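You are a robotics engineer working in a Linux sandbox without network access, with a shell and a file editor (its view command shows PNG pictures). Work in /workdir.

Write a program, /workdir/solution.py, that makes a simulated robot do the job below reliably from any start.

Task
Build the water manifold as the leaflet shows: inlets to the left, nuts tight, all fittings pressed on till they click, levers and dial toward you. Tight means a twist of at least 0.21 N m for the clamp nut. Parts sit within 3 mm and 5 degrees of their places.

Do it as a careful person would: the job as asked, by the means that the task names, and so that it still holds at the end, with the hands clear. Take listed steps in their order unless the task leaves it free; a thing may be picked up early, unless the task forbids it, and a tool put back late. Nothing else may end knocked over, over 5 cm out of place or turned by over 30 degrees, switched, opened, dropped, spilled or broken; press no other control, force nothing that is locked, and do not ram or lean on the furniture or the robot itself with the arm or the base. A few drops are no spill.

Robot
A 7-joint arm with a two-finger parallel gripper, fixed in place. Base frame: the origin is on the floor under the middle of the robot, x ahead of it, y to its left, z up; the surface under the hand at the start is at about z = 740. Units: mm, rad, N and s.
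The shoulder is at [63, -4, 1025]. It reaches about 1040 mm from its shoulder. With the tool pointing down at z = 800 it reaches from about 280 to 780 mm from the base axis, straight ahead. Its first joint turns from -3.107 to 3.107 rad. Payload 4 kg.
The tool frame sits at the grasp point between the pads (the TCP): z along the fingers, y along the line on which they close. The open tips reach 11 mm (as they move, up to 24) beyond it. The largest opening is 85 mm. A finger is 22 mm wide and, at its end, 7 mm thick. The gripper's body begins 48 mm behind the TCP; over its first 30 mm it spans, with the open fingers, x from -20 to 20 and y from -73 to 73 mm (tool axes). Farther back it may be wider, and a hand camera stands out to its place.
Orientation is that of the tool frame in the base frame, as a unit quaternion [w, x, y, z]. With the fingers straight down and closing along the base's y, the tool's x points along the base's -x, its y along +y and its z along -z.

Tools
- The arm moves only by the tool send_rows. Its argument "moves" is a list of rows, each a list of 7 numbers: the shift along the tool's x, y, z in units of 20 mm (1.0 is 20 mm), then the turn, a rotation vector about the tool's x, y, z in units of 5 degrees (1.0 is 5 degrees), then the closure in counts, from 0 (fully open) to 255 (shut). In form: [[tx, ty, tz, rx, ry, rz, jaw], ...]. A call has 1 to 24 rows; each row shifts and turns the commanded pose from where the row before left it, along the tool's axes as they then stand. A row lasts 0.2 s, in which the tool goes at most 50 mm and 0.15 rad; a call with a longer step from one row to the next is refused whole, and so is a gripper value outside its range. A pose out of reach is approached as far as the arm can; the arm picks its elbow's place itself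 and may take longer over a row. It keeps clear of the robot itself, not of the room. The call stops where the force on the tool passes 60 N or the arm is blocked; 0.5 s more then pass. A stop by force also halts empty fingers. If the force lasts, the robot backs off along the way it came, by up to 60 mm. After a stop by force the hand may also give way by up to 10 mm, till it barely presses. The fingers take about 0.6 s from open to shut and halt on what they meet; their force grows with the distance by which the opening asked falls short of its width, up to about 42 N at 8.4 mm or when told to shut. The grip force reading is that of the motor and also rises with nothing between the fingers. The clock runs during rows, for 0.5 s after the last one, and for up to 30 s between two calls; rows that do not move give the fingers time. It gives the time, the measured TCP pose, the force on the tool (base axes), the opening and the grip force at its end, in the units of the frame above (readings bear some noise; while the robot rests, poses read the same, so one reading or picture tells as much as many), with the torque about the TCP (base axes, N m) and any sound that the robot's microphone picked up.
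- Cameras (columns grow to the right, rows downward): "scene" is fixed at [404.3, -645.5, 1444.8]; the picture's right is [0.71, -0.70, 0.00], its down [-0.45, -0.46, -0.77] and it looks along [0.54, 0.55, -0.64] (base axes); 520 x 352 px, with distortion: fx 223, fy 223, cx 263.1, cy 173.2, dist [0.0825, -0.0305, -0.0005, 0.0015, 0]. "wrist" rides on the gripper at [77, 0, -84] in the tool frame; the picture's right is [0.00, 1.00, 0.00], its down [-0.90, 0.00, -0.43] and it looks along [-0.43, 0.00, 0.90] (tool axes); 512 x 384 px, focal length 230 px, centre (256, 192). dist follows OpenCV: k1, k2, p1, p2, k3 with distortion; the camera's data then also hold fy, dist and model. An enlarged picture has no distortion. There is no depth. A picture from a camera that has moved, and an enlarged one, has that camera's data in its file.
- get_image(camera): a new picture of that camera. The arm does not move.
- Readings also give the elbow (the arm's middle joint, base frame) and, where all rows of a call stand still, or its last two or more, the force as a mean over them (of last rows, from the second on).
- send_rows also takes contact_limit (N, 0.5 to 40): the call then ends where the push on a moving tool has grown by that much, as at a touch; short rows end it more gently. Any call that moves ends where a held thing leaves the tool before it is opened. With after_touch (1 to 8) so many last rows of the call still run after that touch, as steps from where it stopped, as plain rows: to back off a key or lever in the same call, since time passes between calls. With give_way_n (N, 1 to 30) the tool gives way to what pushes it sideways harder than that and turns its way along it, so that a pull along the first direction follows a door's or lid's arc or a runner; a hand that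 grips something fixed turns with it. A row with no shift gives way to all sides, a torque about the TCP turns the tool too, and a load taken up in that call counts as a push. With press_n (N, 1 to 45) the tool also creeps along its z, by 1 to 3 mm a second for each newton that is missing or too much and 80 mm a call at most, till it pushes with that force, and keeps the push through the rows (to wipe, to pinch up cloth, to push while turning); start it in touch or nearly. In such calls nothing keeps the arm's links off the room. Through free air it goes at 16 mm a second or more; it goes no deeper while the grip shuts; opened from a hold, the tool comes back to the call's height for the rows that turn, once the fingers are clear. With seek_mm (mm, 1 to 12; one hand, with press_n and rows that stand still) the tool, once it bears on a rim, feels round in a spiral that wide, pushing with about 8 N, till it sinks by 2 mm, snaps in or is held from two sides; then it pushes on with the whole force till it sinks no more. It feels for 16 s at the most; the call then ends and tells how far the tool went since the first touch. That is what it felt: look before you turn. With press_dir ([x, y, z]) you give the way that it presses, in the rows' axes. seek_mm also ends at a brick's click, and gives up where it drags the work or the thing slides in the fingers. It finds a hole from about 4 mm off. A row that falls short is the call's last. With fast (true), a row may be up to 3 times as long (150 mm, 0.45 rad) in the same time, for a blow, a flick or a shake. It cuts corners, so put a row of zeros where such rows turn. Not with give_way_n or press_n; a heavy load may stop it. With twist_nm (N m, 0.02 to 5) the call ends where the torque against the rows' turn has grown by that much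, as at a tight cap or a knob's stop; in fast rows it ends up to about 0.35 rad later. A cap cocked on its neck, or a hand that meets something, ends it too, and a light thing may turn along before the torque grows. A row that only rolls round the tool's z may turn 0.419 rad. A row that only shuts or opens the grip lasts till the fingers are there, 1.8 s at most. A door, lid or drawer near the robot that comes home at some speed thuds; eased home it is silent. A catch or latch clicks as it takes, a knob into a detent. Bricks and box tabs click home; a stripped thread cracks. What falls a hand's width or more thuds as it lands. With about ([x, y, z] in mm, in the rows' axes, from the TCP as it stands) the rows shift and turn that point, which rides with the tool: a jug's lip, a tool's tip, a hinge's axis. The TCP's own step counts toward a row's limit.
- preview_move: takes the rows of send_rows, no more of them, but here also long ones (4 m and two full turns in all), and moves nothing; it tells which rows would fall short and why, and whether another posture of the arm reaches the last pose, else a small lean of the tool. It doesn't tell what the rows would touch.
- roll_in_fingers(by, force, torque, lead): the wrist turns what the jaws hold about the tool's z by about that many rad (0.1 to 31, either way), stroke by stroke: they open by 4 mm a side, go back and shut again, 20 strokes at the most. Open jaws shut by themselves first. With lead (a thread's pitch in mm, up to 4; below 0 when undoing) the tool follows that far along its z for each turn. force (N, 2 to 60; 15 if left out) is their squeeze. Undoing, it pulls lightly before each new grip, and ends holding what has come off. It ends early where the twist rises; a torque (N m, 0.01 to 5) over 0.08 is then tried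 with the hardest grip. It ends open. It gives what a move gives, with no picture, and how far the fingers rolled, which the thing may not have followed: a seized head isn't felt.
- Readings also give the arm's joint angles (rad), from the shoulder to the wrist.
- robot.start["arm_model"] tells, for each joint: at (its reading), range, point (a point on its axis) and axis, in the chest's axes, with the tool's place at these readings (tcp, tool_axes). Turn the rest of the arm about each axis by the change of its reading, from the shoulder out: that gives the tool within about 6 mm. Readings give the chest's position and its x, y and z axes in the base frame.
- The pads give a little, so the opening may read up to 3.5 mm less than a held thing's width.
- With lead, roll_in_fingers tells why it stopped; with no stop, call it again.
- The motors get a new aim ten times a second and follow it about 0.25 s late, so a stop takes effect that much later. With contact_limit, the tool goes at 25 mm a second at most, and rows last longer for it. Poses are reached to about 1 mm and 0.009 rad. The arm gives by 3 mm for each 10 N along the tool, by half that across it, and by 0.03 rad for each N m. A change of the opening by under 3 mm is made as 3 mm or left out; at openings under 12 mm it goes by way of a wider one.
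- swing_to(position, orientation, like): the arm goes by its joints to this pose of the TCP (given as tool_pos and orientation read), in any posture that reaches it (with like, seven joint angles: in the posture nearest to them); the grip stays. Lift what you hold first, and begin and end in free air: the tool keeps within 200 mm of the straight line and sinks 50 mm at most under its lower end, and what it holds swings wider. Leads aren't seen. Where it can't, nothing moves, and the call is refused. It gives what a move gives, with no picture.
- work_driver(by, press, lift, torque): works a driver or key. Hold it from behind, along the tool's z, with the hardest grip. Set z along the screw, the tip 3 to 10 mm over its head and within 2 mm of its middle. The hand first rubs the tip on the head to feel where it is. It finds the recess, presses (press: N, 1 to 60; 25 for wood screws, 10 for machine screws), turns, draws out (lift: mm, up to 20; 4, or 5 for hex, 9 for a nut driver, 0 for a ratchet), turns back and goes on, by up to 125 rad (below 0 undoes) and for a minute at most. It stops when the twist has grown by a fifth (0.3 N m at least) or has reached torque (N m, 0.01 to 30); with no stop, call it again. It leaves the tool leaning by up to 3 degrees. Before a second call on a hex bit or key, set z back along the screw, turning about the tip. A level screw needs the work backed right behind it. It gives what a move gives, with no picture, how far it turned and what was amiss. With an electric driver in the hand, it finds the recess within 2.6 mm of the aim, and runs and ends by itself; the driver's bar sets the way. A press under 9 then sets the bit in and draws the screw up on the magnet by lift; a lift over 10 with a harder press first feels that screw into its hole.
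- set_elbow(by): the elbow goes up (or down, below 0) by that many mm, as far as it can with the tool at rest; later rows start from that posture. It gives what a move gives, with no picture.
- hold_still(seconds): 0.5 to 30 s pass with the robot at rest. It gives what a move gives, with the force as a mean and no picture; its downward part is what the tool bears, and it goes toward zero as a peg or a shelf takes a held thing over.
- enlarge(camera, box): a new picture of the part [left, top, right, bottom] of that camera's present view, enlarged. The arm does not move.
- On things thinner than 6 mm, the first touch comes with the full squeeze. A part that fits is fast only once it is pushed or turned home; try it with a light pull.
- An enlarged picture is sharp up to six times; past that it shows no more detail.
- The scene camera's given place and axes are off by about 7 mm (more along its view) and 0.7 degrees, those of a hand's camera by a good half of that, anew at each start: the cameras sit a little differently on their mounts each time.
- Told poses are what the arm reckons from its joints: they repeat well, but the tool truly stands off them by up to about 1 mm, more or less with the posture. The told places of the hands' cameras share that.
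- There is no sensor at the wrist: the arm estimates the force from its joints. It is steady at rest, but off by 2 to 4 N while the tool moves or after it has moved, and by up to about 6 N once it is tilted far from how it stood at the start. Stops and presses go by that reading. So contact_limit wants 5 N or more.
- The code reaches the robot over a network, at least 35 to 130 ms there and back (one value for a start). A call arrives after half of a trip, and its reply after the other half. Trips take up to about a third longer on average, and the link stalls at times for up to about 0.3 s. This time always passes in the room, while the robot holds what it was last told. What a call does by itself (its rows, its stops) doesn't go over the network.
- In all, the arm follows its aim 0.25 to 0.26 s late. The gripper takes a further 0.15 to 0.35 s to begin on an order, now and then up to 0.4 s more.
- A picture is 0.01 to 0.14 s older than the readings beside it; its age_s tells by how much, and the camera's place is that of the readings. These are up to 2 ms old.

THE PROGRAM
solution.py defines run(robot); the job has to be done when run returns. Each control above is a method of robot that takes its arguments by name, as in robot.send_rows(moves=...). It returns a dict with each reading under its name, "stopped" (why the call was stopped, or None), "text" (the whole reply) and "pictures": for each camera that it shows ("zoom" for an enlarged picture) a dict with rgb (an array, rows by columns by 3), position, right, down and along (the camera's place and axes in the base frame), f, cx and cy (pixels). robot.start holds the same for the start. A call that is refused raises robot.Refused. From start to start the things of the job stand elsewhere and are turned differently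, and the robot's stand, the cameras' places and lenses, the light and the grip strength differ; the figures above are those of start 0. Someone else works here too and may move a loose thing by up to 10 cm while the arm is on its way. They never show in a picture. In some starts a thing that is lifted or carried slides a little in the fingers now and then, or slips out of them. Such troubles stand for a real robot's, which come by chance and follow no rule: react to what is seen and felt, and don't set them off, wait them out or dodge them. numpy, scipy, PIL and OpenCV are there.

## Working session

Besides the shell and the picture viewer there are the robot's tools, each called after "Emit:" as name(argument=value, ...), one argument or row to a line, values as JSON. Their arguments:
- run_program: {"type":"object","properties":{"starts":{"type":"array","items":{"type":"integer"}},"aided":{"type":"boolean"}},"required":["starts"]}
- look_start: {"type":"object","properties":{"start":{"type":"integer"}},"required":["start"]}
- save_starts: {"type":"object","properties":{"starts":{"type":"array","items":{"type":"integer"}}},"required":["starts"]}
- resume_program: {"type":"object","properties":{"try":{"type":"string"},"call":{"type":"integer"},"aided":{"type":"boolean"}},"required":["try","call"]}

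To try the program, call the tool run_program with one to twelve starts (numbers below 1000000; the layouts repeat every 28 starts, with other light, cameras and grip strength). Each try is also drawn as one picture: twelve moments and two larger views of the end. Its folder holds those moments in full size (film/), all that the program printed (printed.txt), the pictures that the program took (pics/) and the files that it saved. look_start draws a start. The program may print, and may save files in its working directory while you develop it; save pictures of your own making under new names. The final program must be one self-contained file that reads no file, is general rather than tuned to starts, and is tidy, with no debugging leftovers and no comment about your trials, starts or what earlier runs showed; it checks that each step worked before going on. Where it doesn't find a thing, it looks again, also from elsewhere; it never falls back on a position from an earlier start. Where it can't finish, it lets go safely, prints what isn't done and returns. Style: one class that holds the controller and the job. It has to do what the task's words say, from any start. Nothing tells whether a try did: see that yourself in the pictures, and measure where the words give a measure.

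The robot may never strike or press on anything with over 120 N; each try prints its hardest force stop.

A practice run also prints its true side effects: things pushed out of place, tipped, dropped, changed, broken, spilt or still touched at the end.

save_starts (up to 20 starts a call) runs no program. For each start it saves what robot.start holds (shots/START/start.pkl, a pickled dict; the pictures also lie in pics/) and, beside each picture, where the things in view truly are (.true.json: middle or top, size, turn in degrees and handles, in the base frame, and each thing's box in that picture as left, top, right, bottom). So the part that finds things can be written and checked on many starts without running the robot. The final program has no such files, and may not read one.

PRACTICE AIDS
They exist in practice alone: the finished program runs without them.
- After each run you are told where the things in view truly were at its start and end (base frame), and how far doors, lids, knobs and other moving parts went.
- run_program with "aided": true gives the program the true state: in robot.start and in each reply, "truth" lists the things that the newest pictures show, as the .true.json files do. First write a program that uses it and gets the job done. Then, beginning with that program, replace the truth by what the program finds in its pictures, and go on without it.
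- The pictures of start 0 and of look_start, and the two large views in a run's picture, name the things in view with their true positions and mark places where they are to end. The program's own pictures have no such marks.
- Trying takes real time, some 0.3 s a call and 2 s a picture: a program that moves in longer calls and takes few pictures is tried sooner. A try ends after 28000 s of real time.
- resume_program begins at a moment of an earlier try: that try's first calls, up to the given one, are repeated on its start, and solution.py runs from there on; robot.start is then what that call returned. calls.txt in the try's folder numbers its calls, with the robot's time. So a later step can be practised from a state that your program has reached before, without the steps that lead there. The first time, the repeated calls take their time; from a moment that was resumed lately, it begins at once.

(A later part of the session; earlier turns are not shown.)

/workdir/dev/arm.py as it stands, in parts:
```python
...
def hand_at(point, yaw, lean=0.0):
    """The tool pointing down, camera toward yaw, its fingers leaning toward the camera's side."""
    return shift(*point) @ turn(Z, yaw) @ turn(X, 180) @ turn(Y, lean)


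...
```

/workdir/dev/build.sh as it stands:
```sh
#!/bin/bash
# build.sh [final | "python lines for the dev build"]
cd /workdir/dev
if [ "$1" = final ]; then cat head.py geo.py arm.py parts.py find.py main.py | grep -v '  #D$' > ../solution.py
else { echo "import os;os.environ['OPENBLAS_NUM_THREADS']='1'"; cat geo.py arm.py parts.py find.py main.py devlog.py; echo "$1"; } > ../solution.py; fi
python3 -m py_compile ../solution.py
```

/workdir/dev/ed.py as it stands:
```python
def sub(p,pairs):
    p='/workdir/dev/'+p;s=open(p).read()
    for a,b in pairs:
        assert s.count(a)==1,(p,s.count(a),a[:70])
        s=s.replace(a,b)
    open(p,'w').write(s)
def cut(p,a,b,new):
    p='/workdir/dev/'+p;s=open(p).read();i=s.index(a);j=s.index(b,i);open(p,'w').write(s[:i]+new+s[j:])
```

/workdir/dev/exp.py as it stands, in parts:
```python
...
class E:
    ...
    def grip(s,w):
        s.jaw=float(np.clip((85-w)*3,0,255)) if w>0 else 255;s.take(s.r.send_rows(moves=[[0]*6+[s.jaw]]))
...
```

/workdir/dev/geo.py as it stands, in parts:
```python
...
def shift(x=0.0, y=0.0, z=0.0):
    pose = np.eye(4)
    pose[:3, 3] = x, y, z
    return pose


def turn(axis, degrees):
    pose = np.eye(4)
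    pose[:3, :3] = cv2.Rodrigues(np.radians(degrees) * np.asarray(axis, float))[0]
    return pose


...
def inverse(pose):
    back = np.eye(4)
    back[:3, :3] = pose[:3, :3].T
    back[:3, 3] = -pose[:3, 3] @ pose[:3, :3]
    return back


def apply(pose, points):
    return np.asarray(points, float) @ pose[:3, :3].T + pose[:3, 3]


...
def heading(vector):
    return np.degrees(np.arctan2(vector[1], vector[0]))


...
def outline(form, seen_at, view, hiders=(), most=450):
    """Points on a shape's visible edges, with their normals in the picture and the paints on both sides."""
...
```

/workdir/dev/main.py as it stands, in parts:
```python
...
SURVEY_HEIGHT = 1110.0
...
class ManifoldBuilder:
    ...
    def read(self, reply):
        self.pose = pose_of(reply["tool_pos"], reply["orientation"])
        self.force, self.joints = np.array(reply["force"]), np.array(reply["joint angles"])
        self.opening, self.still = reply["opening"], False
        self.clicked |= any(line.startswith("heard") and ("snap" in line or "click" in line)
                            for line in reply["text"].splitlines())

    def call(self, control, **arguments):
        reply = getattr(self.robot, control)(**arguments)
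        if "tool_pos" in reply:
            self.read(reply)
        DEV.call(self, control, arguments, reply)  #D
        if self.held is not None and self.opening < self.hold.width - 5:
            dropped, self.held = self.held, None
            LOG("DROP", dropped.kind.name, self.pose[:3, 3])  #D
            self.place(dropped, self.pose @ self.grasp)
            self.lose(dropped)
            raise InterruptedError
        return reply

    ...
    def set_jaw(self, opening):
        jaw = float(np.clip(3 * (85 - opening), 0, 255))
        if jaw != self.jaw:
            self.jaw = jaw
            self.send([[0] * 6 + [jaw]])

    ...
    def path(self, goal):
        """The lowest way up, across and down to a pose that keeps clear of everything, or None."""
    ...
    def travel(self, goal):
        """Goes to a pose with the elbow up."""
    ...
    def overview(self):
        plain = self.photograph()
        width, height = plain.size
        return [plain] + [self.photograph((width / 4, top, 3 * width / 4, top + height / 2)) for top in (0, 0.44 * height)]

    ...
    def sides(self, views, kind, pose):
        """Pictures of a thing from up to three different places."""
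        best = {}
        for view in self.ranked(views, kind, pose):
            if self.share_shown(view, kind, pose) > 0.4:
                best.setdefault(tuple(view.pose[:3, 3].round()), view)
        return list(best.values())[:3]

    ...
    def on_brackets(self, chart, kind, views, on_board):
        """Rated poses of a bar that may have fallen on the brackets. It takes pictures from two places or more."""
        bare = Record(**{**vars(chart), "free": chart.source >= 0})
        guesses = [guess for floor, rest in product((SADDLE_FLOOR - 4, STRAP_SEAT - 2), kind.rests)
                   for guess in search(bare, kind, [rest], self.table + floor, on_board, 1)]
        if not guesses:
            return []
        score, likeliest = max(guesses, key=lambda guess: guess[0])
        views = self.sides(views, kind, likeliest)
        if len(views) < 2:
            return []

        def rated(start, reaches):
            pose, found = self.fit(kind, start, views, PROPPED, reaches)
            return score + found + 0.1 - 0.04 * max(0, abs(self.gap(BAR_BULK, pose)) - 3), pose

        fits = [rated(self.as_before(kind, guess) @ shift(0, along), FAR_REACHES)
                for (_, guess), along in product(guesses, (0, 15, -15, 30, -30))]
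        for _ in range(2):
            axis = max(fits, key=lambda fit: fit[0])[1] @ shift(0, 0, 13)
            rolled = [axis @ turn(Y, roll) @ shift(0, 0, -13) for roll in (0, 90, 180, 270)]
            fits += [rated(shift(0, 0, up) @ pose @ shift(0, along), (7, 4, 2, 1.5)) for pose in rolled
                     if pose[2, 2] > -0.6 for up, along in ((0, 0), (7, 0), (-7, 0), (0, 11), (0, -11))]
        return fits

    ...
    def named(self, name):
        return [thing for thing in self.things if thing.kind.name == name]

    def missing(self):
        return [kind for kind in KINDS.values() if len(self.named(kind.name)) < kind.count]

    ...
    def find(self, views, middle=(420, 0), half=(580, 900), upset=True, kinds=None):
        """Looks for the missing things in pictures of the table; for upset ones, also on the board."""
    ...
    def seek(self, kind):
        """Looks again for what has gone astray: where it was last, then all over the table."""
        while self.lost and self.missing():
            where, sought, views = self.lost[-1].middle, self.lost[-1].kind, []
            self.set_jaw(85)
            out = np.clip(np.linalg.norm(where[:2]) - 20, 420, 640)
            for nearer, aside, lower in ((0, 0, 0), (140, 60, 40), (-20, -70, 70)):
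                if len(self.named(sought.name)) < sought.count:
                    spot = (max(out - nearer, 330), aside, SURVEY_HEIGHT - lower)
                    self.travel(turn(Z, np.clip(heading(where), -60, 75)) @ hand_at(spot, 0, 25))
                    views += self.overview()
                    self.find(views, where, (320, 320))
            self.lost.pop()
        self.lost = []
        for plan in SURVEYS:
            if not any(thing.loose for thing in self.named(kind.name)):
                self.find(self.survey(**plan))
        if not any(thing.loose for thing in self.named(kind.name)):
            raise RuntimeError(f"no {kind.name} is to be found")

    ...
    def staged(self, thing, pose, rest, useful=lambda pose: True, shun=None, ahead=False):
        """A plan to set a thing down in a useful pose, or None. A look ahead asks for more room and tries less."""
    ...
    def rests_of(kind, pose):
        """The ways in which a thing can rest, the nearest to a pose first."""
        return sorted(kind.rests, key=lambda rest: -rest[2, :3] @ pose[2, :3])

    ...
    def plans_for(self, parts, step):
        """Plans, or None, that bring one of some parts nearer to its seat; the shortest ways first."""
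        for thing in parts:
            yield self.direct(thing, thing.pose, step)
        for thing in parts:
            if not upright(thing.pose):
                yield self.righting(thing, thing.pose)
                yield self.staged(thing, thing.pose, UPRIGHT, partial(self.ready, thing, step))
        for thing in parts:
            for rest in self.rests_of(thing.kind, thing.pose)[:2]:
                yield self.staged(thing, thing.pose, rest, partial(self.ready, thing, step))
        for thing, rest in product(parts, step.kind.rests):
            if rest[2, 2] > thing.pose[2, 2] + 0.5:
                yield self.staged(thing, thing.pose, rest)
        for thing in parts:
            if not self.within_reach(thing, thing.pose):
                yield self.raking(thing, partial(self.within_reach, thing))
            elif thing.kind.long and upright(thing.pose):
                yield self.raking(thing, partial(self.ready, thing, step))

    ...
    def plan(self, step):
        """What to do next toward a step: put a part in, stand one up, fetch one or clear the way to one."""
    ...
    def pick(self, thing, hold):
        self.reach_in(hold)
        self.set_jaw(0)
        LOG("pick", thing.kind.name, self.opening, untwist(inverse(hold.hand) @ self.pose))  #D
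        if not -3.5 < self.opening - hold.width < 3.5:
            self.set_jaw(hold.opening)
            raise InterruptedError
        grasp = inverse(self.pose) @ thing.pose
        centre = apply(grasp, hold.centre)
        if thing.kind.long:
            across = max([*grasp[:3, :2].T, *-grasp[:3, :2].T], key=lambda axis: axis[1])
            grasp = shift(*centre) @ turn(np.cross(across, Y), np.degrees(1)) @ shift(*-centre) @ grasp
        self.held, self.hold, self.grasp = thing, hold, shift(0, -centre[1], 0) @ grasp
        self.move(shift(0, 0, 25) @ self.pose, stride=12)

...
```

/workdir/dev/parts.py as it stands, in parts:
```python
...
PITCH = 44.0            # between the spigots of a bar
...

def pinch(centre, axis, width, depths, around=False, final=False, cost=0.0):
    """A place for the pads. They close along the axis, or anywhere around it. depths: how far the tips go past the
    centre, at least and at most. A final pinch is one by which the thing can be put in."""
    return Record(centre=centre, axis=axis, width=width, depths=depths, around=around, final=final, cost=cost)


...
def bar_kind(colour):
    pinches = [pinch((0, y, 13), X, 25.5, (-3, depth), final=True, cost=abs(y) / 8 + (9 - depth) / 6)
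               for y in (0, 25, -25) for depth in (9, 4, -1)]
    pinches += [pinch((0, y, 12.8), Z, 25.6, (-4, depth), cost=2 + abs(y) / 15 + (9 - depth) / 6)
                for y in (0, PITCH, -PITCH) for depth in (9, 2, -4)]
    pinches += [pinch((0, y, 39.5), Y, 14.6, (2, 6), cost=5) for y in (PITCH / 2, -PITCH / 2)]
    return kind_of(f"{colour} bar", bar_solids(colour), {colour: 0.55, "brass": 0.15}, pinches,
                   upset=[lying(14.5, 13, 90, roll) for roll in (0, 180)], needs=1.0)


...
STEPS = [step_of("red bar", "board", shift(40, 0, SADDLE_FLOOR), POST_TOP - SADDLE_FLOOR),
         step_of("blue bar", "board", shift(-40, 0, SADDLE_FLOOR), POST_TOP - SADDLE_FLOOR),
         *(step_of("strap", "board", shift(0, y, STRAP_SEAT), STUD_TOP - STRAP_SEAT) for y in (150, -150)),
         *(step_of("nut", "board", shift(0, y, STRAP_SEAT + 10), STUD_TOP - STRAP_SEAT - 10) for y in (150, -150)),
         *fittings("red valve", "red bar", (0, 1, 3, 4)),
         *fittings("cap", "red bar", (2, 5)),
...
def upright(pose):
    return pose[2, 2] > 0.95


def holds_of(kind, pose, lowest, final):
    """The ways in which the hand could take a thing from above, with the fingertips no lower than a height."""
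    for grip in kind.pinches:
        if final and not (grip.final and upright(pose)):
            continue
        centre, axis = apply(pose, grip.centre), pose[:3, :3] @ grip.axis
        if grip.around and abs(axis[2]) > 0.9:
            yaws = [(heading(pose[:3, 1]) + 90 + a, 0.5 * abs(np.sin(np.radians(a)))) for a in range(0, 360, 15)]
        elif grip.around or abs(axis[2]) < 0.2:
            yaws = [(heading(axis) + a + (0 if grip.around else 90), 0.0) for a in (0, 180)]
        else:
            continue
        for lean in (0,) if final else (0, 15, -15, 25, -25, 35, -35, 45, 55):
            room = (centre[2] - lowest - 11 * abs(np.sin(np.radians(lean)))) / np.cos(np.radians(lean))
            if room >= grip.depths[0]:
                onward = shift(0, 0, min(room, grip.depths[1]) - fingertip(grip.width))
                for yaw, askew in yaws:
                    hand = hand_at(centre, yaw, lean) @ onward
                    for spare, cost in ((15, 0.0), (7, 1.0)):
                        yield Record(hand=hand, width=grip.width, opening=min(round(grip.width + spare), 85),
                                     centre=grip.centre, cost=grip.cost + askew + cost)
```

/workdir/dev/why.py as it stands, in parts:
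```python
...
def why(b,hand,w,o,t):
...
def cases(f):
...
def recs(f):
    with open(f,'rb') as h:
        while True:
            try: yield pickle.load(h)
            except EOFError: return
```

```bash
cd /workdir; dev/build.sh; cat dev/rp3.py /tmp/c4.py dev/replay.py; for s in 64 48; do echo == $s; awk '/FORCED/{f=1} f' runs/035_start$s/log.txt | cut -c1-200 | head -34; done
```

```text
# rp3.py RUNDIR : replays a run and dumps state + views at each find(upset) / inspect call to /tmp/cases/<run>.pkl (read with cases())
import pickle,sys,os
run_dir=os.path.abspath(sys.argv[1])
exec(open(run_dir+'/solution.py').read());os.makedirs('/tmp/cases',exist_ok=True);w='/tmp/rp%d'%os.getpid();os.makedirs(w);os.chdir(w);DEV.draw=False
h=open(run_dir+'/rec.pkl','rb')
class Fake:
    class Refused(Exception): pass
    start=pickle.load(h)
    def __getattr__(s,name):
        def f(**a):
            c,args,r=pickle.load(h);assert c==name,(c,name,DEV.n)
            for p in r['pictures'].values(): p['rgb']=cv2.imdecode(p['rgb'],1)
            return r
        return f
out=open('/tmp/cases/%s.pkl'%os.path.basename(run_dir),'wb')
def snap(s,tag,**k):
    st={a:v for a,v in s.__dict__.items() if a not in('robot','plain')}
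    def slim(v): return Record(**{**v.__dict__,'tones':None,'rgb':cv2.imencode('.png',v.rgb)[1],'clear':cv2.imencode('.png',v.clear)[1]})
    st['things']=[Record(kind=t.kind.name,pose=t.pose,loose=t.loose) for t in s.things];st['held']=None
    st['lost']=[Record(kind=t.kind.name,pose=t.pose,loose=t.loose) for t in s.lost]
    k['views']=[slim(v) for v in k['views']];pickle.dump((tag,DEV.n,st,k),out);out.flush()
fd=ManifoldBuilder.find
def f2(s,views,*a,**k):
    if k.get('upset',True): snap(s,'find',views=views,args=a)
    return fd(s,views,*a,**k)
ManifoldBuilder.find=f2
try: run(Fake())
except (EOFError,AssertionError) as e: print('ended',repr(e))
os.system('rm -rf '+w)
exec(open('/workdir/dev/why.py').read())
np.set_printoptions(precision=1,suppress=True,linewidth=200)
import glob
for run in sys.argv[1:]:
  for tag,n,b,k in cases('/tmp/cases/%s.pkl'%run):
    M=[kk.name for kk in b.missing()];B=b.named('board')[0].pose;old=list(b.things);t0=time.time()
    if not any('bar' in m for m in M): continue
    b.find(k['views'],*k['args'])
    print(run,n,len(k['views']),'%.0fs'%(time.time()-t0),open('/tmp/log.txt').read().splitlines()[-1][10:],[(apply(inverse(B)@t.pose,(0,0,13)),(inverse(B)@t.pose)[:3,2],(inverse(B)@t.pose)[:3,1]) for t in b.things[len(old):]],flush=True)
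# replay.py RUNDIR : re-runs the solution of that run on its recorded replies and dumps fit inputs to RUNDIR/cases.pkl
import pickle,sys,os,copy
run_dir=os.path.abspath(sys.argv[1]);src=sys.argv[2] if len(sys.argv)>2 else run_dir+'/solution.py'
exec(open(src).read());os.makedirs('/tmp/rp',exist_ok=True);os.chdir('/tmp/rp');os.system('rm -rf /tmp/rp/*');DEV.draw=False
h=open(run_dir+'/rec.pkl','rb')
class Fake:
    class Refused(Exception): pass
    start=pickle.load(h)
    def __getattr__(s,name):
        def f(**a):
            c,args,r=pickle.load(h);assert c==name,(c,name,DEV.n)
            for p in r['pictures'].values(): p['rgb']=cv2.imdecode(p['rgb'],1)
            return r
        return f
DEV.stop_at=int(os.environ.get("STOP",99))
out=open(run_dir+'/cases.pkl','wb')
def snap(s,tag,**k):
    st={a:v for a,v in s.__dict__.items() if a not in('robot','plain')}
    def slim(v): return Record(**{**v.__dict__,'tones':None,'rgb':cv2.imencode('.png',v.rgb)[1],'clear':cv2.imencode('.png',v.clear)[1]})
    ths=[Record(kind=t.kind.name,pose=t.pose,loose=t.loose) for t in s.things];st['things']=ths
    st['held']=None if s.held is None else ths[[t is s.held for t in s.things].index(True)]
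    k['views']=[slim(v) for v in k['views']];pickle.dump((tag,DEV.n,st,k),out)
mg=ManifoldBuilder.measure_grasp
def m2(s,views): snap(s,'grasp',views=views,caller=sys._getframe(1).f_code.co_name);return mg(s,views)
ManifoldBuilder.measure_grasp=m2
try: run(Fake())
except (EOFError,AssertionError) as e: print('ended',repr(e))
== 64
#87 143s p24 FORCED blue bar 48.16 [-27.8 12.5 131.7]
#87 143s p24 TROUBLE InterruptedError() ((persist 1810) (advance 1790) (drop 1908))
#94 151s p27 find blue bar ((0.81 89) (0.73 89) (0.65 88))
#98 160s p30 find blue bar ((1.09 121) (1.03 60) (1.02 67))
#98 160s p30 TROUBLE InterruptedError() ((persist 1810) (advance 1775) (plan 1513))
#102 177s p33 find blue bar ((1.04 120) (1.04 89) (1.04 89))
#102 177s p33 TROUBLE InterruptedError() ((persist 1810) (advance 1775) (plan 1513))
#106 194s p36 find blue bar ((1.01 120) (0.70 86) (0.67 89))
#106 194s p36 TROUBLE RuntimeError('no blue bar can be taken from where it lies') ((do_step 1819) (persist 1810) (advance 1775) (plan 1510))
#106 194s p36 TROUBLE RuntimeError('no blue bar can be taken from where it lies') ((do_step 1819) (persist 1810) (advance 1775) (plan 1510))
#107 204s p36 end
== 48
#84 142s p24 FORCED blue bar 39.62 [-35.4 13.2 130.8]
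#84 142s p24 TROUBLE InterruptedError() ((persist 1810) (advance 1790) (drop 1908))
#91 150s p27 find blue bar ((1.18 93) (1.17 93) (1.17 93))
#91 150s p27 plan blue bar [333.4 396.8 810.6] (to [454.0 500.0 754.7] lying) yaw -44 lean 0 w 41 q [-0.2 0.1 1.0 -0.2]
#94 171s p28 LOST blue bar [333.4 396.8 810.6] 0.28 True
#99 176s p31 find blue bar ((0.97 90) (0.95 91) (0.80 90))
#103 185s p34 find blue bar ((1.18 81) (1.06 66) (1.05 81))
#103 185s p34 plan blue bar [332.0 428.3 816.8] (to [447.0 497.5 754.7] lying) yaw 44 lean 0 w 30 q [-0.3 0.1 0.9 -0.5]
#105 205s p35 LOST blue bar [332.0 428.3 816.8] 0.31 True
#109 207s p38 find blue bar ((1.36 53) (1.34 55) (1.34 54))
#109 207s p38 plan blue bar [331.9 429.1 816.6] (to [466.5 508.7 740.2] up) yaw 45 lean 14 w 30 q [-0.3 0.1 1.0 -0.2]
#111 224s p39 plan blue bar [328.4 426.9 816.6] (to [466.5 508.7 740.2] up) yaw 44 lean 14 w 30 q [-0.2 0.1 1.6 -0.2]
#115 230s p39 BLOCKED [1.0 -0.1 -3.1 -0.2 0.1 0.0]
#115 230s p39 TROUBLE InterruptedError() ((persist 1810) (advance 1789) (pick 1541) (reach_in 1538))
#116 232s p39 plan blue bar [328.4 426.9 816.6] (to [466.5 508.7 740.2] up) yaw 44 lean 25 w 30 q [-0.2 0.1 1.5 -0.2]
#119 237s p40 plan blue bar [328.1 425.8 816.6] (to [466.5 508.7 740.2] up) yaw 44 lean 14 w 30 q [-0.2 0.1 2.0 -0.3]
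#125 246s p40 BLOCKED [1.9 0.4 -3.1 0.1 -0.1 -0.2]
#125 246s p40 TROUBLE InterruptedError() ((persist 1810) (advance 1789) (pick 1541) (reach_in 1538))
#126 248s p40 plan blue bar [328.1 425.8 816.6] (to [513.0 442.5 754.7] lying) yaw 44 lean 14 w 30 q [-0.2 0.1 1.5 -0.3]
#129 254s p41 plan blue bar [332.1 428.8 816.6] (to [513.0 442.5 754.7] lying) yaw 44 lean 14 w 30 q [-0.2 0.2 0.7 -0.5]
#134 264s p41 pick blue bar 24.00 [-0.2 0.4 0.3 -0.0 0.0 -0.0]
#135 265s p41 TROUBLE InterruptedError() ((persist 1810) (advance 1789) (pick 1546))
#136 267s p41 plan blue bar [332.1 428.8 816.6] (to [513.0 442.5 754.7] lying) yaw 44 lean 14 w 30 q [-0.2 0.3 0.7 -0.5]
#138 271s p42 plan blue bar [330.7 427.6 816.6] (to [513.0 442.5 754.7] lying) yaw 44 lean 14 w 30 q [-0.2 0.2 0.7 -0.5]
#142 281s p42 pick blue bar 24.00 [1.1 1.0 -0.3 -0.0 0.3 0.3]
#143 282s p42 TROUBLE InterruptedError() ((persist 1810) (advance 1789) (pick 1546))
#144 284s p42 plan blue bar [330.7 427.6 816.6] (to [513.0 442.5 754.7] lying) yaw 44 lean 14 w 30 q [-0.2 0.3 0.7 -0.5]
#146 288s p43 plan blue bar [331.0 426.9 816.6] (to [513.0 442.5 754.7] lying) yaw 44 lean 14 w 30 q [-0.2 0.2 0.7 -0.5]
#153 300s p43 pick blue bar 24.00 [0.6 0.2 -1.1 0.1 0.3 0.0]
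#154 302s p43 TROUBLE InterruptedError() ((persist 1810) (advance 1789) (pick 1546))
#155 304s p43 plan blue bar [331.0 426.9 816.6] (to [513.0 442.5 754.7] lying) yaw 44 lean 14 w 30 q [-0.2 0.3 0.6 -0.5]
#158 309s p44 plan blue bar [330.1 427.0 816.6] (to [513.0 442.5 754.7] lying) yaw 45 lean 14 w 30 q [-0.2 0.2 0.7 -0.5]
#165 321s p44 pick blue bar 24.00 [0.9 0.2 -1.0 -0.1 0.5 0.2]
#166 323s p44 TROUBLE InterruptedError() ((persist 1810) (advance 1789) (pick 1546))
```

```bash
cd /workdir; (timeout 500 python3 dev/rp3.py runs/035_start64 &  timeout 500 python3 dev/rp3.py runs/035_start48; wait) 2>&1 | tail; ls -la /tmp/cases; cat > /tmp/v1.py <<'E'
exec(open('/workdir/dev/why.py').read())
ims=[]
for run in ('035_start64','035_start48'):
    C=list(cases('/tmp/cases/%s.pkl'%run))
    print(run,[(n,len(k['views'])) for _,n,b,k in C][:8])
    seen=[]
    for _,n,b,k in C[:3]:
        for v in k['views']:
            if v.f<300 and not any(np.allclose(v.pose,p) for p in seen): seen.append(v.pose);ims.append(v.rgb[...,::-1])
    while len(ims)%3: ims.append(np.zeros_like(ims[0]))
cv2.imwrite('/tmp/a.png',np.vstack([np.hstack(ims[i:i+3]) for i in range(0,len(ims),3)]))
E
timeout 100 python3 /tmp/v1.py
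```

```text
Not finished: no blue bar can be taken from where it lies. Still to be put in: red bar, blue bar, strap, strap, nut, nut, red valve, red valve, red valve, red valve, cap, cap, blue valve, blue valve, blue valve, blue valve, blue valve, gauge
troubles 5 calls 107 t 204 cpu 58 wall 58
Not finished: the blue bar would not go in. Still to be put in: red bar, blue bar, strap, strap, nut, nut, red valve, red valve, red valve, red valve, cap, cap, blue valve, blue valve, blue valve, blue valve, blue valve, gauge
troubles 26 calls 334 t 638 cpu 180 wall 180
total 85296
drwxr-xr-x  2 agent agent     4096 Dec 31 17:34 .
drwxrwxrwt 18 root  root      4096 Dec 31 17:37 ..
-rw-r--r--  1 agent agent  9781964 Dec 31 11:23 032_start62.pkl
-rw-r--r--  1 agent agent 11767068 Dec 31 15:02 033_start48.pkl
-rw-r--r--  1 agent agent  4841631 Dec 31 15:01 033_start52.pkl
-rw-r--r--  1 agent agent  1332224 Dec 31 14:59 033_start54.pkl
-rw-r--r--  1 agent agent  6926605 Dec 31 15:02 033_start55.pkl
-rw-r--r--  1 agent agent 12461013 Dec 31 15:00 033_start60.pkl
-rw-r--r--  1 agent agent 13914210 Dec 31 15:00 033_start62.pkl
-rw-r--r--  1 agent agent 15743494 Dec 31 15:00 033_start64.pkl
-rw-r--r--  1 agent agent  1125370 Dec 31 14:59 033_start67.pkl
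-rw-r--r--  1 agent agent  4678622 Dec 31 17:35 035_start48.pkl
-rw-r--r--  1 agent agent  4731166 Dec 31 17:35 035_start64.pkl
035_start64 [(94, 3), (98, 6), (102, 3), (106, 3)]
035_start48 [(91, 3), (94, 1), (99, 3), (103, 6), (105, 1), (109, 3)]
```

View /tmp/a.png

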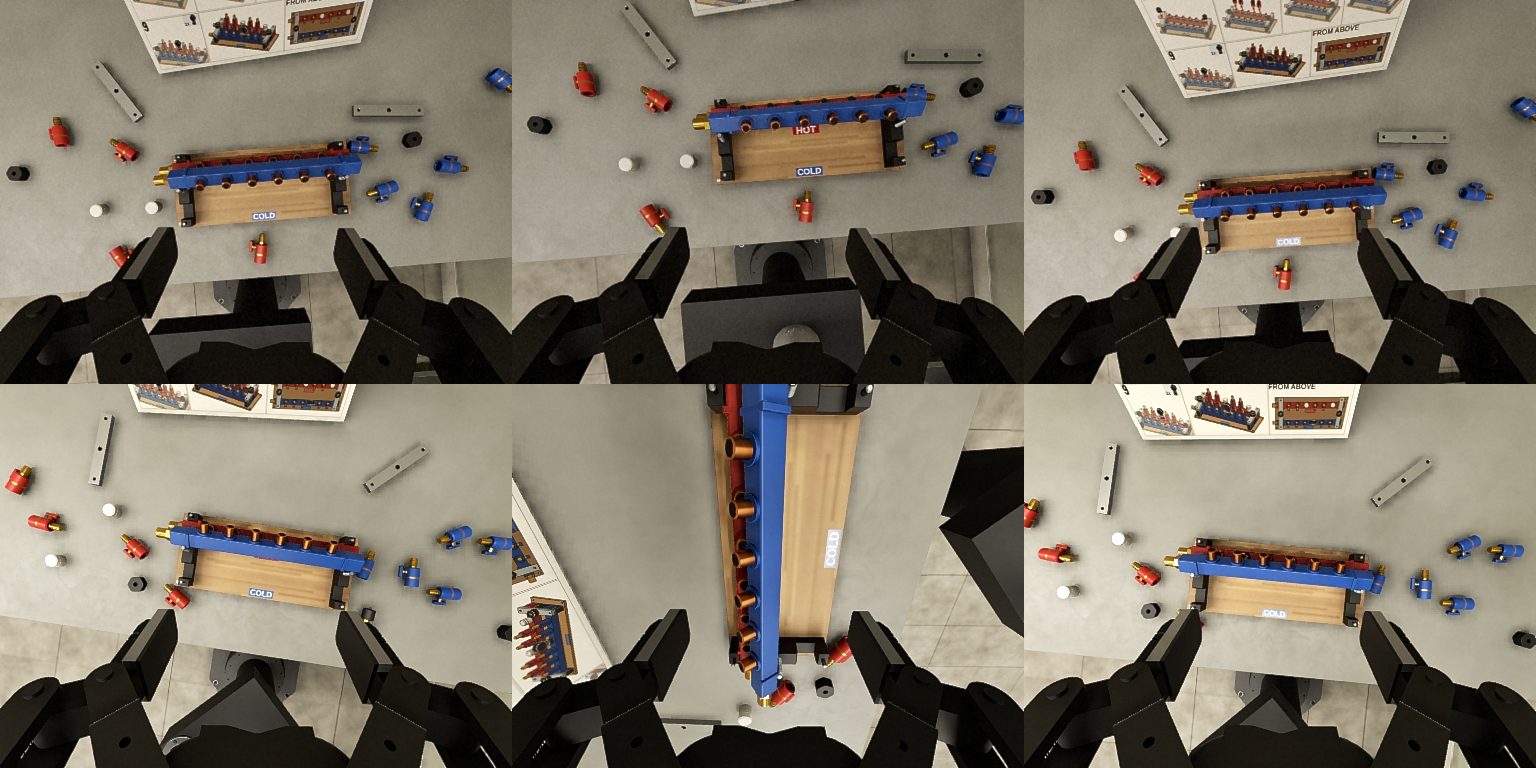

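```bash
cd /workdir; cp -r dev /tmp/dev_bak_1737; cat > /tmp/o1.py <<'E'
exec(open('/workdir/dev/why.py').read())
import glob,re
out=[]
for f in sorted(glob.glob('/workdir/runs/03[26]_start*/')):
    L=[int(m.group(1)) for m in re.finditer(r'#(\d+) .* DROP',open(f+'log.txt').read())]
    if not L: continue
    for i,r in enumerate(recs(f+'rec.pkl')):
        if i in L: out.append((f[-8:-1],r[2]['opening'],(r[2]['stopped'] or '')[-28:]))
for o in out: print(o)
E
timeout 300 python3 /tmp/o1.py; sed -n '/^def align/,/^$/p' dev/geo.py | head -60
```

```text
('start61', 0.0, 'pose is now the measured one')
('start61', 0.0, 'pose is now the measured one')
('start62', 0.0, 'pose is now the measured one')
('start64', 0.0, 'pose is now the measured one')
('start65', 0.0, 'pose is now the measured one')
('start65', 47.3, 'pose is now the measured one')
('start68', 0.0, 'pose is now the measured one')
('start68', 0.0, 'pose is now the measured one')
('start70', 0.0, 'pose is now the measured one')
('start70', 0.0, 'pose is now the measured one')
('start70', 0.0, 'pose is now the measured one')
('start70', 15.2, 'pose is now the measured one')
('start75', 0.0, 'pose is now the measured one')
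('start76', 46.4, 'pose is now the measured one')
('start76', 4.0, 'pose is now the measured one')
('start81', 0.0, 'pose is now the measured one')
('start81', 0.0, 'pose is now the measured one')
('start82', 0.0, 'pose is now the measured one')
('start82', 0.0, 'pose is now the measured one')
('start82', 0.0, 'pose is now the measured one')
('start82', 0.0, 'pose is now the measured one')
('start83', 27.7, 'pose is now the measured one')
('start85', 0.0, 'pose is now the measured one')
def align(sights, values, spread, reaches=(5, 3, 1.5, 1)):
    """Adjusts values, which are expected within a spread of zero, till shapes' edges lie on the pictures' edges.
```

```bash
cd /workdir; cat dev/geo.py; cat > /tmp/o2.py <<'E'
exec(open('/workdir/dev/why.py').read())
import glob,re
for f in sorted(glob.glob('/workdir/runs/036_start*/'))+['/workdir/runs/032_start65/','/workdir/runs/032_start70/']:
    L=[int(m.group(1)) for m in re.finditer(r'#(\d+) .* DROP',open(f+'log.txt').read())]
    if not L: continue
    prev=None
    for i,r in enumerate(recs(f+'rec.pkl')):
        if i in L and r[2]['opening']>1: print(f[-8:-1],i,prev,r[2]['opening'],r[2]['stopped'])
        if i and 'opening' in r[2]: prev=r[2]['opening']
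E
timeout 300 python3 /tmp/o2.py
```

```text
import heapq
from contextlib import suppress
from functools import lru_cache, partial
from itertools import chain, islice, product
from types import SimpleNamespace as Record

import cv2
import numpy as np
from numpy.lib.stride_tricks import sliding_window_view
from scipy import ndimage
from scipy.spatial import ConvexHull, cKDTree
from scipy.spatial.transform import Rotation

# ---------------------------------------------------------------- poses (4 x 4, mm and degrees)

X, Y, Z = np.eye(3)


def shift(x=0.0, y=0.0, z=0.0):
    pose = np.eye(4)
    pose[:3, 3] = x, y, z
    return pose


def turn(axis, degrees):
    pose = np.eye(4)
    pose[:3, :3] = cv2.Rodrigues(np.radians(degrees) * np.asarray(axis, float))[0]
    return pose


def twist(six):
    """A small pose from a shift and a rotation vector in degrees."""
    return shift(*six[:3]) @ turn(six[3:], 1.0)


def untwist(pose):
    return np.r_[pose[:3, 3], Rotation.from_matrix(pose[:3, :3]).as_rotvec(degrees=True)]


def inverse(pose):
    back = np.eye(4)
    back[:3, :3] = pose[:3, :3].T
    back[:3, 3] = -pose[:3, 3] @ pose[:3, :3]
    return back


def apply(pose, points):
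    return np.asarray(points, float) @ pose[:3, :3].T + pose[:3, 3]


def unit(vectors):
    return vectors / np.maximum(np.linalg.norm(vectors, axis=-1, keepdims=True), 1e-9)


def between(first, last, spacing=25.0):
    """Poses on the straight way from one pose, which is left out, to another that is turned alike."""
    offset = last[:3, 3] - first[:3, 3]
    return [shift(*(part * offset)) @ last for part in np.linspace(-1, 0, int(np.linalg.norm(offset) / spacing + 1.95))[1:]]


def heading(vector):
    return np.degrees(np.arctan2(vector[1], vector[0]))


def wrap(degrees, period=360.0):
    return (degrees + period / 2) % period - period / 2


# ---------------------------------------------------------------- shapes made of convex solids

# Paint: (log brightness, red-green, blue-yellow) against the table.
PAINTS = dict(none=(0, 0, 0), red=(-0.2, 0.5, -0.25), blue=(-0.2, -0.15, 0.4), brass=(-0.1, 0.13, -0.33),
              copper=(0, 0.3, -0.25), wood=(0.1, 0.07, -0.13), black=(-1.2, 0, 0), hole=(-1.2, 0, 0),
              white=(0.5, 0, 0), paper=(0.5, 0, 0), steel=(0, 0, 0))
PAINT = {name: index for index, name in enumerate(PAINTS)}
TONES = np.array(list(PAINTS.values()))


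def prism(paint, section, low, high, taper=1.0, at=None):
    """A convex section drawn along z from low to high, its top scaled by taper."""
    section = np.asarray(section, float)
    ends = [np.c_[section * scale, np.full(len(section), z)] for scale, z in ((1.0, low), (taper, high))]
    corners = np.vstack(ends)
    return PAINT[paint], corners if at is None else apply(at, corners)


def rod(paint, radius, low, high, taper=1.0, at=None, sides=24):
    angles = np.arange(sides) * 2 * np.pi / sides
    return prism(paint, radius * np.c_[np.cos(angles), np.sin(angles)], low, high, taper, at)


def block(paint, xs, ys, zs, at=None):
    (x0, x1), (y0, y1) = sorted(xs), sorted(ys)
    return prism(paint, [(x0, y0), (x1, y0), (x1, y1), (x0, y1)], *zs, at=at)


def shape(solids):
    """Collects the faces and edges of solids for drawing, ray casting and distances."""
    planes, first, ends, faces, owner = [], [], [], [], []
    for index, (_, corners) in enumerate(solids):
        n, base = len(corners) // 2, len(planes)
        low, high = corners[:n], corners[n:]
        up = np.cross(low[1] - low[0], low[2] - low[1])
        normals = unit(np.vstack([np.cross(np.roll(low, -1, 0) - low, high - low), up, up]))
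        anchors = np.vstack([low, low[0], high[0]])
        normals *= np.sign(np.sum(normals * (anchors - corners.mean(0)), 1))[:, None]
        first.append(base)
        planes.extend(np.c_[normals, -np.sum(normals * anchors, 1)])
        for i in range(n):
            j = (i + 1) % n
            ends += [(low[i], low[j]), (high[i], high[j]), (low[j], high[j])]
            faces += [(base + i, base + n), (base + i, base + n + 1), (base + i, base + j)]
            owner += [index] * 3
    planes, faces = np.array(planes), np.array(faces)
    sharp = np.sum(planes[faces[:, 0], :3] * planes[faces[:, 1], :3], 1) < 0.75
    corners = np.vstack([c for _, c in solids])
    middle = (corners.min(0) + corners.max(0)) / 2
    return Record(solids=solids, paints=np.array([p for p, _ in solids]), planes=planes, first=np.array(first),
                  ends=np.array(ends), faces=faces, owner=np.array(owner), sharp=sharp, corners=corners,
                  middle=middle, radius=np.linalg.norm(corners - middle, axis=1).max())


def cast(form, eye, rays):
    """The solid that each ray meets first (-1: none), and how many ray lengths away."""
    slope = rays @ form.planes[:, :3].T
    slope[np.abs(slope) < 1e-9] = 1e-9
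    cross = -(form.planes[:, :3] @ eye + form.planes[:, 3]) / slope
    enter = np.maximum.reduceat(np.where(slope < 0, cross, -np.inf), form.first, axis=1)
    leave = np.minimum.reduceat(np.where(slope > 0, cross, np.inf), form.first, axis=1)
    enter[(enter > leave) | (enter < 0)] = np.inf
    depth = enter.min(1)
    return np.where(np.isfinite(depth), enter.argmin(1), -1), depth


def distance(form, points):
    """A lower bound of each point's distance from a shape, below 0 inside it."""
    heights = points @ form.planes[:, :3].T + form.planes[:, 3]
    return np.maximum.reduceat(heights, form.first, axis=1).min(1)


# ---------------------------------------------------------------- pictures

def project(view, points):
    """Pixels of points that are given in the camera's frame."""
    return view.f * points[..., :2] / np.maximum(points[..., 2:], 1.0) + view.centre


def rays_of(view, pixels):
    return np.concatenate([(pixels - view.centre) / view.f, np.ones(pixels.shape[:-1] + (1,))], -1)


def sample(image, pixels):
    pixels = pixels.astype(np.float32)
    return cv2.remap(image, pixels[..., 0], pixels[..., 1], cv2.INTER_LINEAR, borderMode=cv2.BORDER_REPLICATE)


def shown(view, points):
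    """Which points of the camera's frame lie in the picture and beside the fingers."""
    pixels = np.clip(project(view, points), 0, view.size - 1).astype(int)
    return (points[..., 2] > 20) & (view.clear[pixels[..., 1], pixels[..., 0]] > 0)


def tones_of(rgb, grey):
    """Brightness and two colour differences, with the table's grey as zero."""
    r, g, b = np.moveaxis(cv2.GaussianBlur(rgb.astype(np.float32), (0, 0), 0.7) / grey.astype(np.float32), -1, 0)
    total = r + g + b + 0.3
    return np.dstack([np.log(total / 3.3), (r - g) / total, (b - (r + g) / 2) / total])


def outline(form, seen_at, view, hiders=(), most=450):
    """Points on a shape's visible edges, with their normals in the picture and the paints on both sides."""
    back = inverse(seen_at)
    eye = back[:3, 3]
    facing = (form.planes[:, :3] @ eye + form.planes[:, 3] > 0)[form.faces]
    edges = np.flatnonzero((facing[:, 0] != facing[:, 1]) | (facing.all(1) & form.sharp))
    ends = project(view, apply(seen_at, form.ends[edges]))
    lengths = np.minimum(np.linalg.norm(ends[:, 1] - ends[:, 0], axis=1), 2000.0) + 1e-6
    marks = np.arange(0.5, lengths.sum(), max(2.0, lengths.sum() / (4 * most)))
    which = np.searchsorted(np.cumsum(lengths), marks)
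    share = 1 - (np.cumsum(lengths)[which] - marks) / lengths[which]
    edge = edges[which]
    points = form.ends[edge, 0] + share[:, None] * (form.ends[edge, 1] - form.ends[edge, 0])
    local = apply(seen_at, points)
    pixels = project(view, local)
    normals = unit(ends[which, 1] - ends[which, 0])[:, ::-1] * (1, -1)
    keep = np.flatnonzero(shown(view, local))
    keep = keep[::len(keep) // (2 * most) + 1]
    for other, other_at in ((form, seen_at), *hiders):
        other_back = inverse(other_at)
        slack = 1 - 0.7 / local[keep, 2] if other is form else 1 - 3.0 / local[keep, 2]
        keep = keep[cast(other, other_back[:3, 3], local[keep] @ other_back[:3, :3].T)[1] > slack]
    sides = [cast(form, eye, rays_of(view, pixels[keep] + s * normals[keep]) @ back[:3, :3].T)[0] for s in (-1.2, 1.2)]
    paints = np.where(np.array(sides) < 0, PAINT["none"], form.paints[np.array(sides)]).T
    crease = facing[edge[keep]].all(1) & (sides[0] == sides[1]) & (sides[0] == form.owner[edge[keep]])
    useful = (paints[:, 0] != paints[:, 1]) | (crease & ~TONES[paints[:, 0], 1:].any(1))
    keep = keep[useful]
    return Record(points=points[keep], pixels=pixels[keep], normals=normals[keep], paints=paints[useful],
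                  scale=view.f / local[keep, 2], crease=crease[useful])


def find_edges(line, view, reach):
    """Looks across each outline point, up to reach mm, for the step that its two paints should make."""
    span = np.maximum(reach * line.scale, 2.5)
    steps = np.arange(-np.ceil(span.max()) - 2, np.ceil(span.max()) + 2.1, 0.5)
    across = line.pixels[:, None] + steps[:, None] * line.normals[:, None]
    along = line.normals[:, None, ::-1] * (1, -1)
    profile = sum(sample(view.tones, across + k * along) for k in (-1.2, 0, 1.2)) / 3
    slope, steps = profile[:, 4:] - profile[:, :-4], steps[2:-2]
    step = TONES[line.paints[:, 1]] - TONES[line.paints[:, 0]]
    coloured = np.linalg.norm(step[:, 1:], axis=1) > 0.1
    dark = (TONES[line.paints, 0] < -1).sum(1) == 1
    step[:, 0] *= np.where(coloured & ~dark, 0.0, 0.3)
    strength = np.einsum("nsc,nc->ns", slope * (0.3, 1, 1), unit(step))
    plain = ~coloured & ~dark
    strength[plain] = np.linalg.norm(slope[plain] * (0.4, 1, 1), axis=2)
    rated = np.sqrt(np.maximum(strength, 0)) * np.exp(-0.35 * (steps / span[:, None]) ** 2)
    peak = (strength[:, 1:-1] >= strength[:, :-2]) & (strength[:, 1:-1] >= strength[:, 2:])
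    rated = np.where(peak & (np.abs(steps[1:-1]) <= span[:, None]), rated[:, 1:-1], 0)
    rows, best = np.arange(len(rated)), rated.argmax(1) + 1
    before, top, after = (strength[rows, best + k] for k in (-1, 0, 1))
    offset = steps[best] + 0.25 * np.clip((after - before) / np.maximum(2 * top - before - after, 1e-6), -1, 1)
    weight = np.clip((top - 0.012) / 0.04, 0, 1) * (rated.max(1) > 0) * np.where(line.crease, 0.5, 1)
    return offset, weight


def align(sights, values, spread, reaches=(5, 3, 1.5, 1)):
    """Adjusts values, which are expected within a spread of zero, till shapes' edges lie on the pictures' edges.

    Each sight is (shape, view, function from the values to the shape's pose in the camera, hiders).
    Gives the values and the share of the outline that was found.
    """
    values, found = np.array(values, float), 0.0
    stiffness = np.diag(1.0 / np.asarray(spread, float) ** 2)
    for reach in reaches:
        slopes, misses, weights, scales, worth = [], [], [], [], []
        for form, view, placed, hiders in sights:
            line = outline(form, placed(values), view, hiders)
            if len(line.points) < 5:
                continue
            offset, weight = find_edges(line, view, reach)
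            moved = [project(view, apply(placed(values + 0.01 * d), line.points)) for d in np.eye(len(values))]
            slopes.append(np.sum((np.array(moved) - line.pixels) * line.normals, 2).T / 0.01)
            misses.append(offset)
            weights.append(weight)
            scales.append(line.scale)
            worth.append(np.where(line.crease, 0.3, 1))
        if not slopes:
            return values, 0.0
        slope, miss, weight, scale, worth = map(np.concatenate, (slopes, misses, weights, scales, worth))
        change = np.zeros(len(values))
        for width in np.geomspace(reach, 0.3 * reach, 6):
            trust = 0.1 * weight / (1 + ((miss - slope @ change) / np.maximum(width * scale, 0.7)) ** 2) ** 2
            change = np.linalg.solve(slope.T * trust @ slope + stiffness, slope.T @ (trust * miss) - stiffness @ values)
        values = values + change
        near = np.abs(miss - slope @ change) < np.maximum(0.7 * scale, 1.0)
        found = float(np.average(near & (weight > 0.1), weights=worth))
    return values, found
start76 392 57.6 46.4 stopped in row 4: the held thing left the tool; the commanded pose is now the measured one
start76 493 58.0 4.0 stopped in row 13: the held thing left the tool; the commanded pose is now the measured one
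start83 1101 40.0 27.7 stopped in row 4: the held thing left the tool; the commanded pose is now the measured one
start65 805 58.1 47.3 stopped in row 5: the held thing left the tool; the commanded pose is now the measured one
start70 1101 58.0 15.2 stopped in row 4: the held thing left the tool; the commanded pose is now the measured one
```

```bash
cd /workdir; cat > /tmp/p2.py <<'E'
import sys;sys.path.insert(0,'dev')
from ed import *
sub('parts.py',[('''def pinch(centre, axis, width, depths, around=False, final=False, cost=0.0):
    """A place for the pads. They close along the axis, or anywhere around it. depths: how far the tips go past the
    centre, at least and at most. A final pinch is one by which the thing can be put in."""
    return Record(centre=centre, axis=axis, width=width, depths=depths, around=around, final=final, cost=cost)
''','''def pinch(centre, axis, width, depths, around=False, final=False, cost=0.0, give=3.5):
    """A place for the pads. They close along the axis, or anywhere around it, to the width less at most the give.
    depths: how far the tips go past the centre, at least and at most. By a final pinch the thing can be put in."""
    return Record(centre=centre, axis=axis, width=width, depths=depths, around=around, final=final, cost=cost,
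                  least=width - give)
'''),
('''    pinches += [pinch((0, y, 39.5), Y, 14.6, (2, 6), cost=5) for y in (PITCH / 2, -PITCH / 2)]
''','''    pinches += [pinch((0, y, 12.8), Y, 35, (4, depth), around=True, cost=4 + abs(y) / 15 + (12 - depth) / 6, give=13)
                for y in (0, 8, -8, PITCH, -PITCH) for depth in (12, 8, 4)]
    pinches += [pinch((0, y, 39.5), Y, 14.6, (2, 6), cost=5) for y in (PITCH / 2, -PITCH / 2)]
'''),
('''centre=grip.centre, cost=grip.cost + askew + cost)''','''least=grip.least, centre=grip.centre, cost=grip.cost + askew + cost)'''),
('''def holds_of(''','''def as_it_lies(kind, pose):
    """A way of resting on the table, if only for a moment, that keeps the attitude of a pose."""
    attitude = shift(*-pose[:3, 3]) @ pose
    return shift(0, 0, -apply(attitude, kind.form.corners)[:, 2].min()) @ attitude


def holds_of(''')])
sub('main.py',[('self.opening < self.hold.width - 5:','self.opening < self.hold.least - 1.5:'),
('if not -3.5 < self.opening - hold.width < 3.5:\n            self.set_jaw(hold.opening)\n','if not hold.least < self.opening < hold.width + 3.5:\n            self.blocked.append(hold.hand)\n            self.set_jaw(hold.opening)\n'),
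('''        if thing.kind.long:
            across = max([*grasp[:3, :2].T, *-grasp[:3, :2].T], key=lambda axis: axis[1])
''','''        across = max([*grasp[:3, :3].T, *-grasp[:3, :3].T], key=lambda axis: axis[1])
        if thing.kind.long and self.opening < 29:
'''),
('''        for thing in parts:
            if not upright(thing.pose):
''','''        for thing in parts:
            if thing.kind.long and self.rests_of(thing.kind, thing.pose)[0][2, :3] @ thing.pose[2, :3] < 0.95:
                yield self.staged(thing, thing.pose, as_it_lies(thing.kind, thing.pose))
            if not upright(thing.pose):
'''),
('''for roll in (0, 90, 180, 270)]''','''for roll in range(0, 360, 45)]'''),
('''            for nearer, aside, lower in ((0, 0, 0), (140, 60, 40), (-20, -70, 70)):
                if len(self.named(sought.name)) < sought.count:
                    spot = (max(out - nearer, 330), aside, SURVEY_HEIGHT - lower)
                    self.travel(turn(Z, np.clip(heading(where), -60, 75)) @ hand_at(spot, 0, 25))
                    views += self.overview()
                    self.find(views, where, (320, 320))
''','''            for nearer, aside, lower in ((0, 0, 0), (140, 60, 40), (-20, -70, 70)):
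                if len(self.named(sought.name)) < sought.count:
                    spot = (max(out - nearer, 330), aside, SURVEY_HEIGHT - lower)
                    self.travel(turn(Z, np.clip(heading(where), -60, 75)) @ hand_at(spot, 0, 25))
                    views += self.overview()
                    if lower or not sought.long:
                        self.find(views, where, (320, 320))
''')])
E
python3 /tmp/p2.py; dev/build.sh; cat > /tmp/c5.py <<'E'
exec(open('/workdir/dev/why.py').read())
np.set_printoptions(precision=1,suppress=True,linewidth=200)
ims=[]
for run in sys.argv[2:]:
  done=0
  for tag,n,b,k in cases('/tmp/cases/%s.pkl'%run):
    M=[kk.name for kk in b.missing()];B=b.named('board')[0].pose;old=list(b.things);t0=time.time()
    if not any('bar' in m for m in M) or len(k['views'])!=6 or done: continue
    done=1;b.find(k['views'],*k['args']);b.blocked=[];b.used=[];b.doubts=0
    print(run,n,len(k['views']),'%.0fs'%(time.time()-t0),[(apply(inverse(B)@t.pose,(0,0,13)),(inverse(B)@t.pose)[:3,2],(inverse(B)@t.pose)[:3,1]) for t in b.things[len(old):]],flush=True)
    for t in b.things[len(old):]:
        for v in b.sides(k['views'],t.kind,t.pose)[:2]:
            line=outline(t.kind.form,inverse(v.pose)@t.pose,v,most=900);im=v.rgb.copy()
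            for p in line.pixels: cv2.circle(im,tuple(np.round(p*16).astype(int)),6,(0,255,0),-1,cv2.LINE_8,4)
            c=int(np.clip(line.pixels[:,1].mean(),80,300));ims.append(im[c-80:c+80,:,::-1])
        try:
            p=b.plan(STEPS[1]);print('   plan',p.hold.width,p.hold.centre if hasattr(p.hold,'centre') else 0,p.seat is not None,None if p.spot is None else p.spot[2,:3],p.hold.hand[2,2])
        except Exception as e: print('   noplan',repr(e))
while len(ims)%2: ims.append(ims[-1])
cv2.imwrite(sys.argv[1],np.vstack([np.hstack(ims[i:i+2]) for i in range(0,len(ims),2)]))
E
(timeout 550 python3 /tmp/c5.py /tmp/a.png 035_start64 035_start48 032_start62 033_start48 & timeout 550 python3 /tmp/c5.py /tmp/b.png 033_start52 033_start55 033_start60 033_start62 033_start64; wait) 2>&1 | tail -30
```

```text
033_start60 90 6 15s [(array([ 17.6, -22.6,  63.7]), array([-1. , -0. , -0.2]), array([-0.,  1.,  0.]))]
035_start64 98 6 15s [(array([21.2, -5.1, 72.8]), array([-0.7,  0. ,  0.8]), array([-0.,  1., -0.]))]
   plan 14.6 (0, -22.0, 39.5) False [ 0.7 -0.   0.8] -1.0
035_start48 103 6 15s [(array([21.2,  4.7, 72.1]), array([ 0.8, -0. ,  0.6]), array([0., 1., 0.]))]
   plan 14.6 (0, 22.0, 39.5) False [1. 0. 0.] -0.9659258262890683
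033_start62 94 6 15s [(array([-40.1,   0.1,  34.8]), array([-1.,  0., -0.]), array([ 0.,  1., -0.]))]
   plan 14.6 (0, 22.0, 39.5) False [-0.8  0.   0.6] -1.0
   plan 25.6 (0, 0, 12.8) False [1. 0. 0.] -1.0
033_start64 96 6 15s [(array([18.4, -8.7, 64.1]), array([-1. ,  0. , -0.2]), array([ 0.,  1., -0.]))]
   plan 14.6 (0, -22.0, 39.5) False [1. 0. 0.] -0.9659258262890683
```

```bash
cd /workdir; python3 - <<'E'
import sys;sys.path.insert(0,'dev')
from ed import *
sub('parts.py',[("(4, depth), around=True, cost=4 + abs(y) / 15 + (12 - depth) / 6, give=13)\n                for y in (0, 8, -8, PITCH, -PITCH) for depth in (12, 8, 4)]","(2, depth), around=True, cost=4 + abs(y) / 15 + (9 - depth) / 4, give=13)\n                for y in (0, 3, -3, PITCH, -PITCH) for depth in (9, 5, 2)]")])
E
dev/build.sh "DEV.stress=1;DEV.kinds=('blue bar',);DEV.span=(10,100);DEV.stop_at=2"
```

```text
(no output)
```

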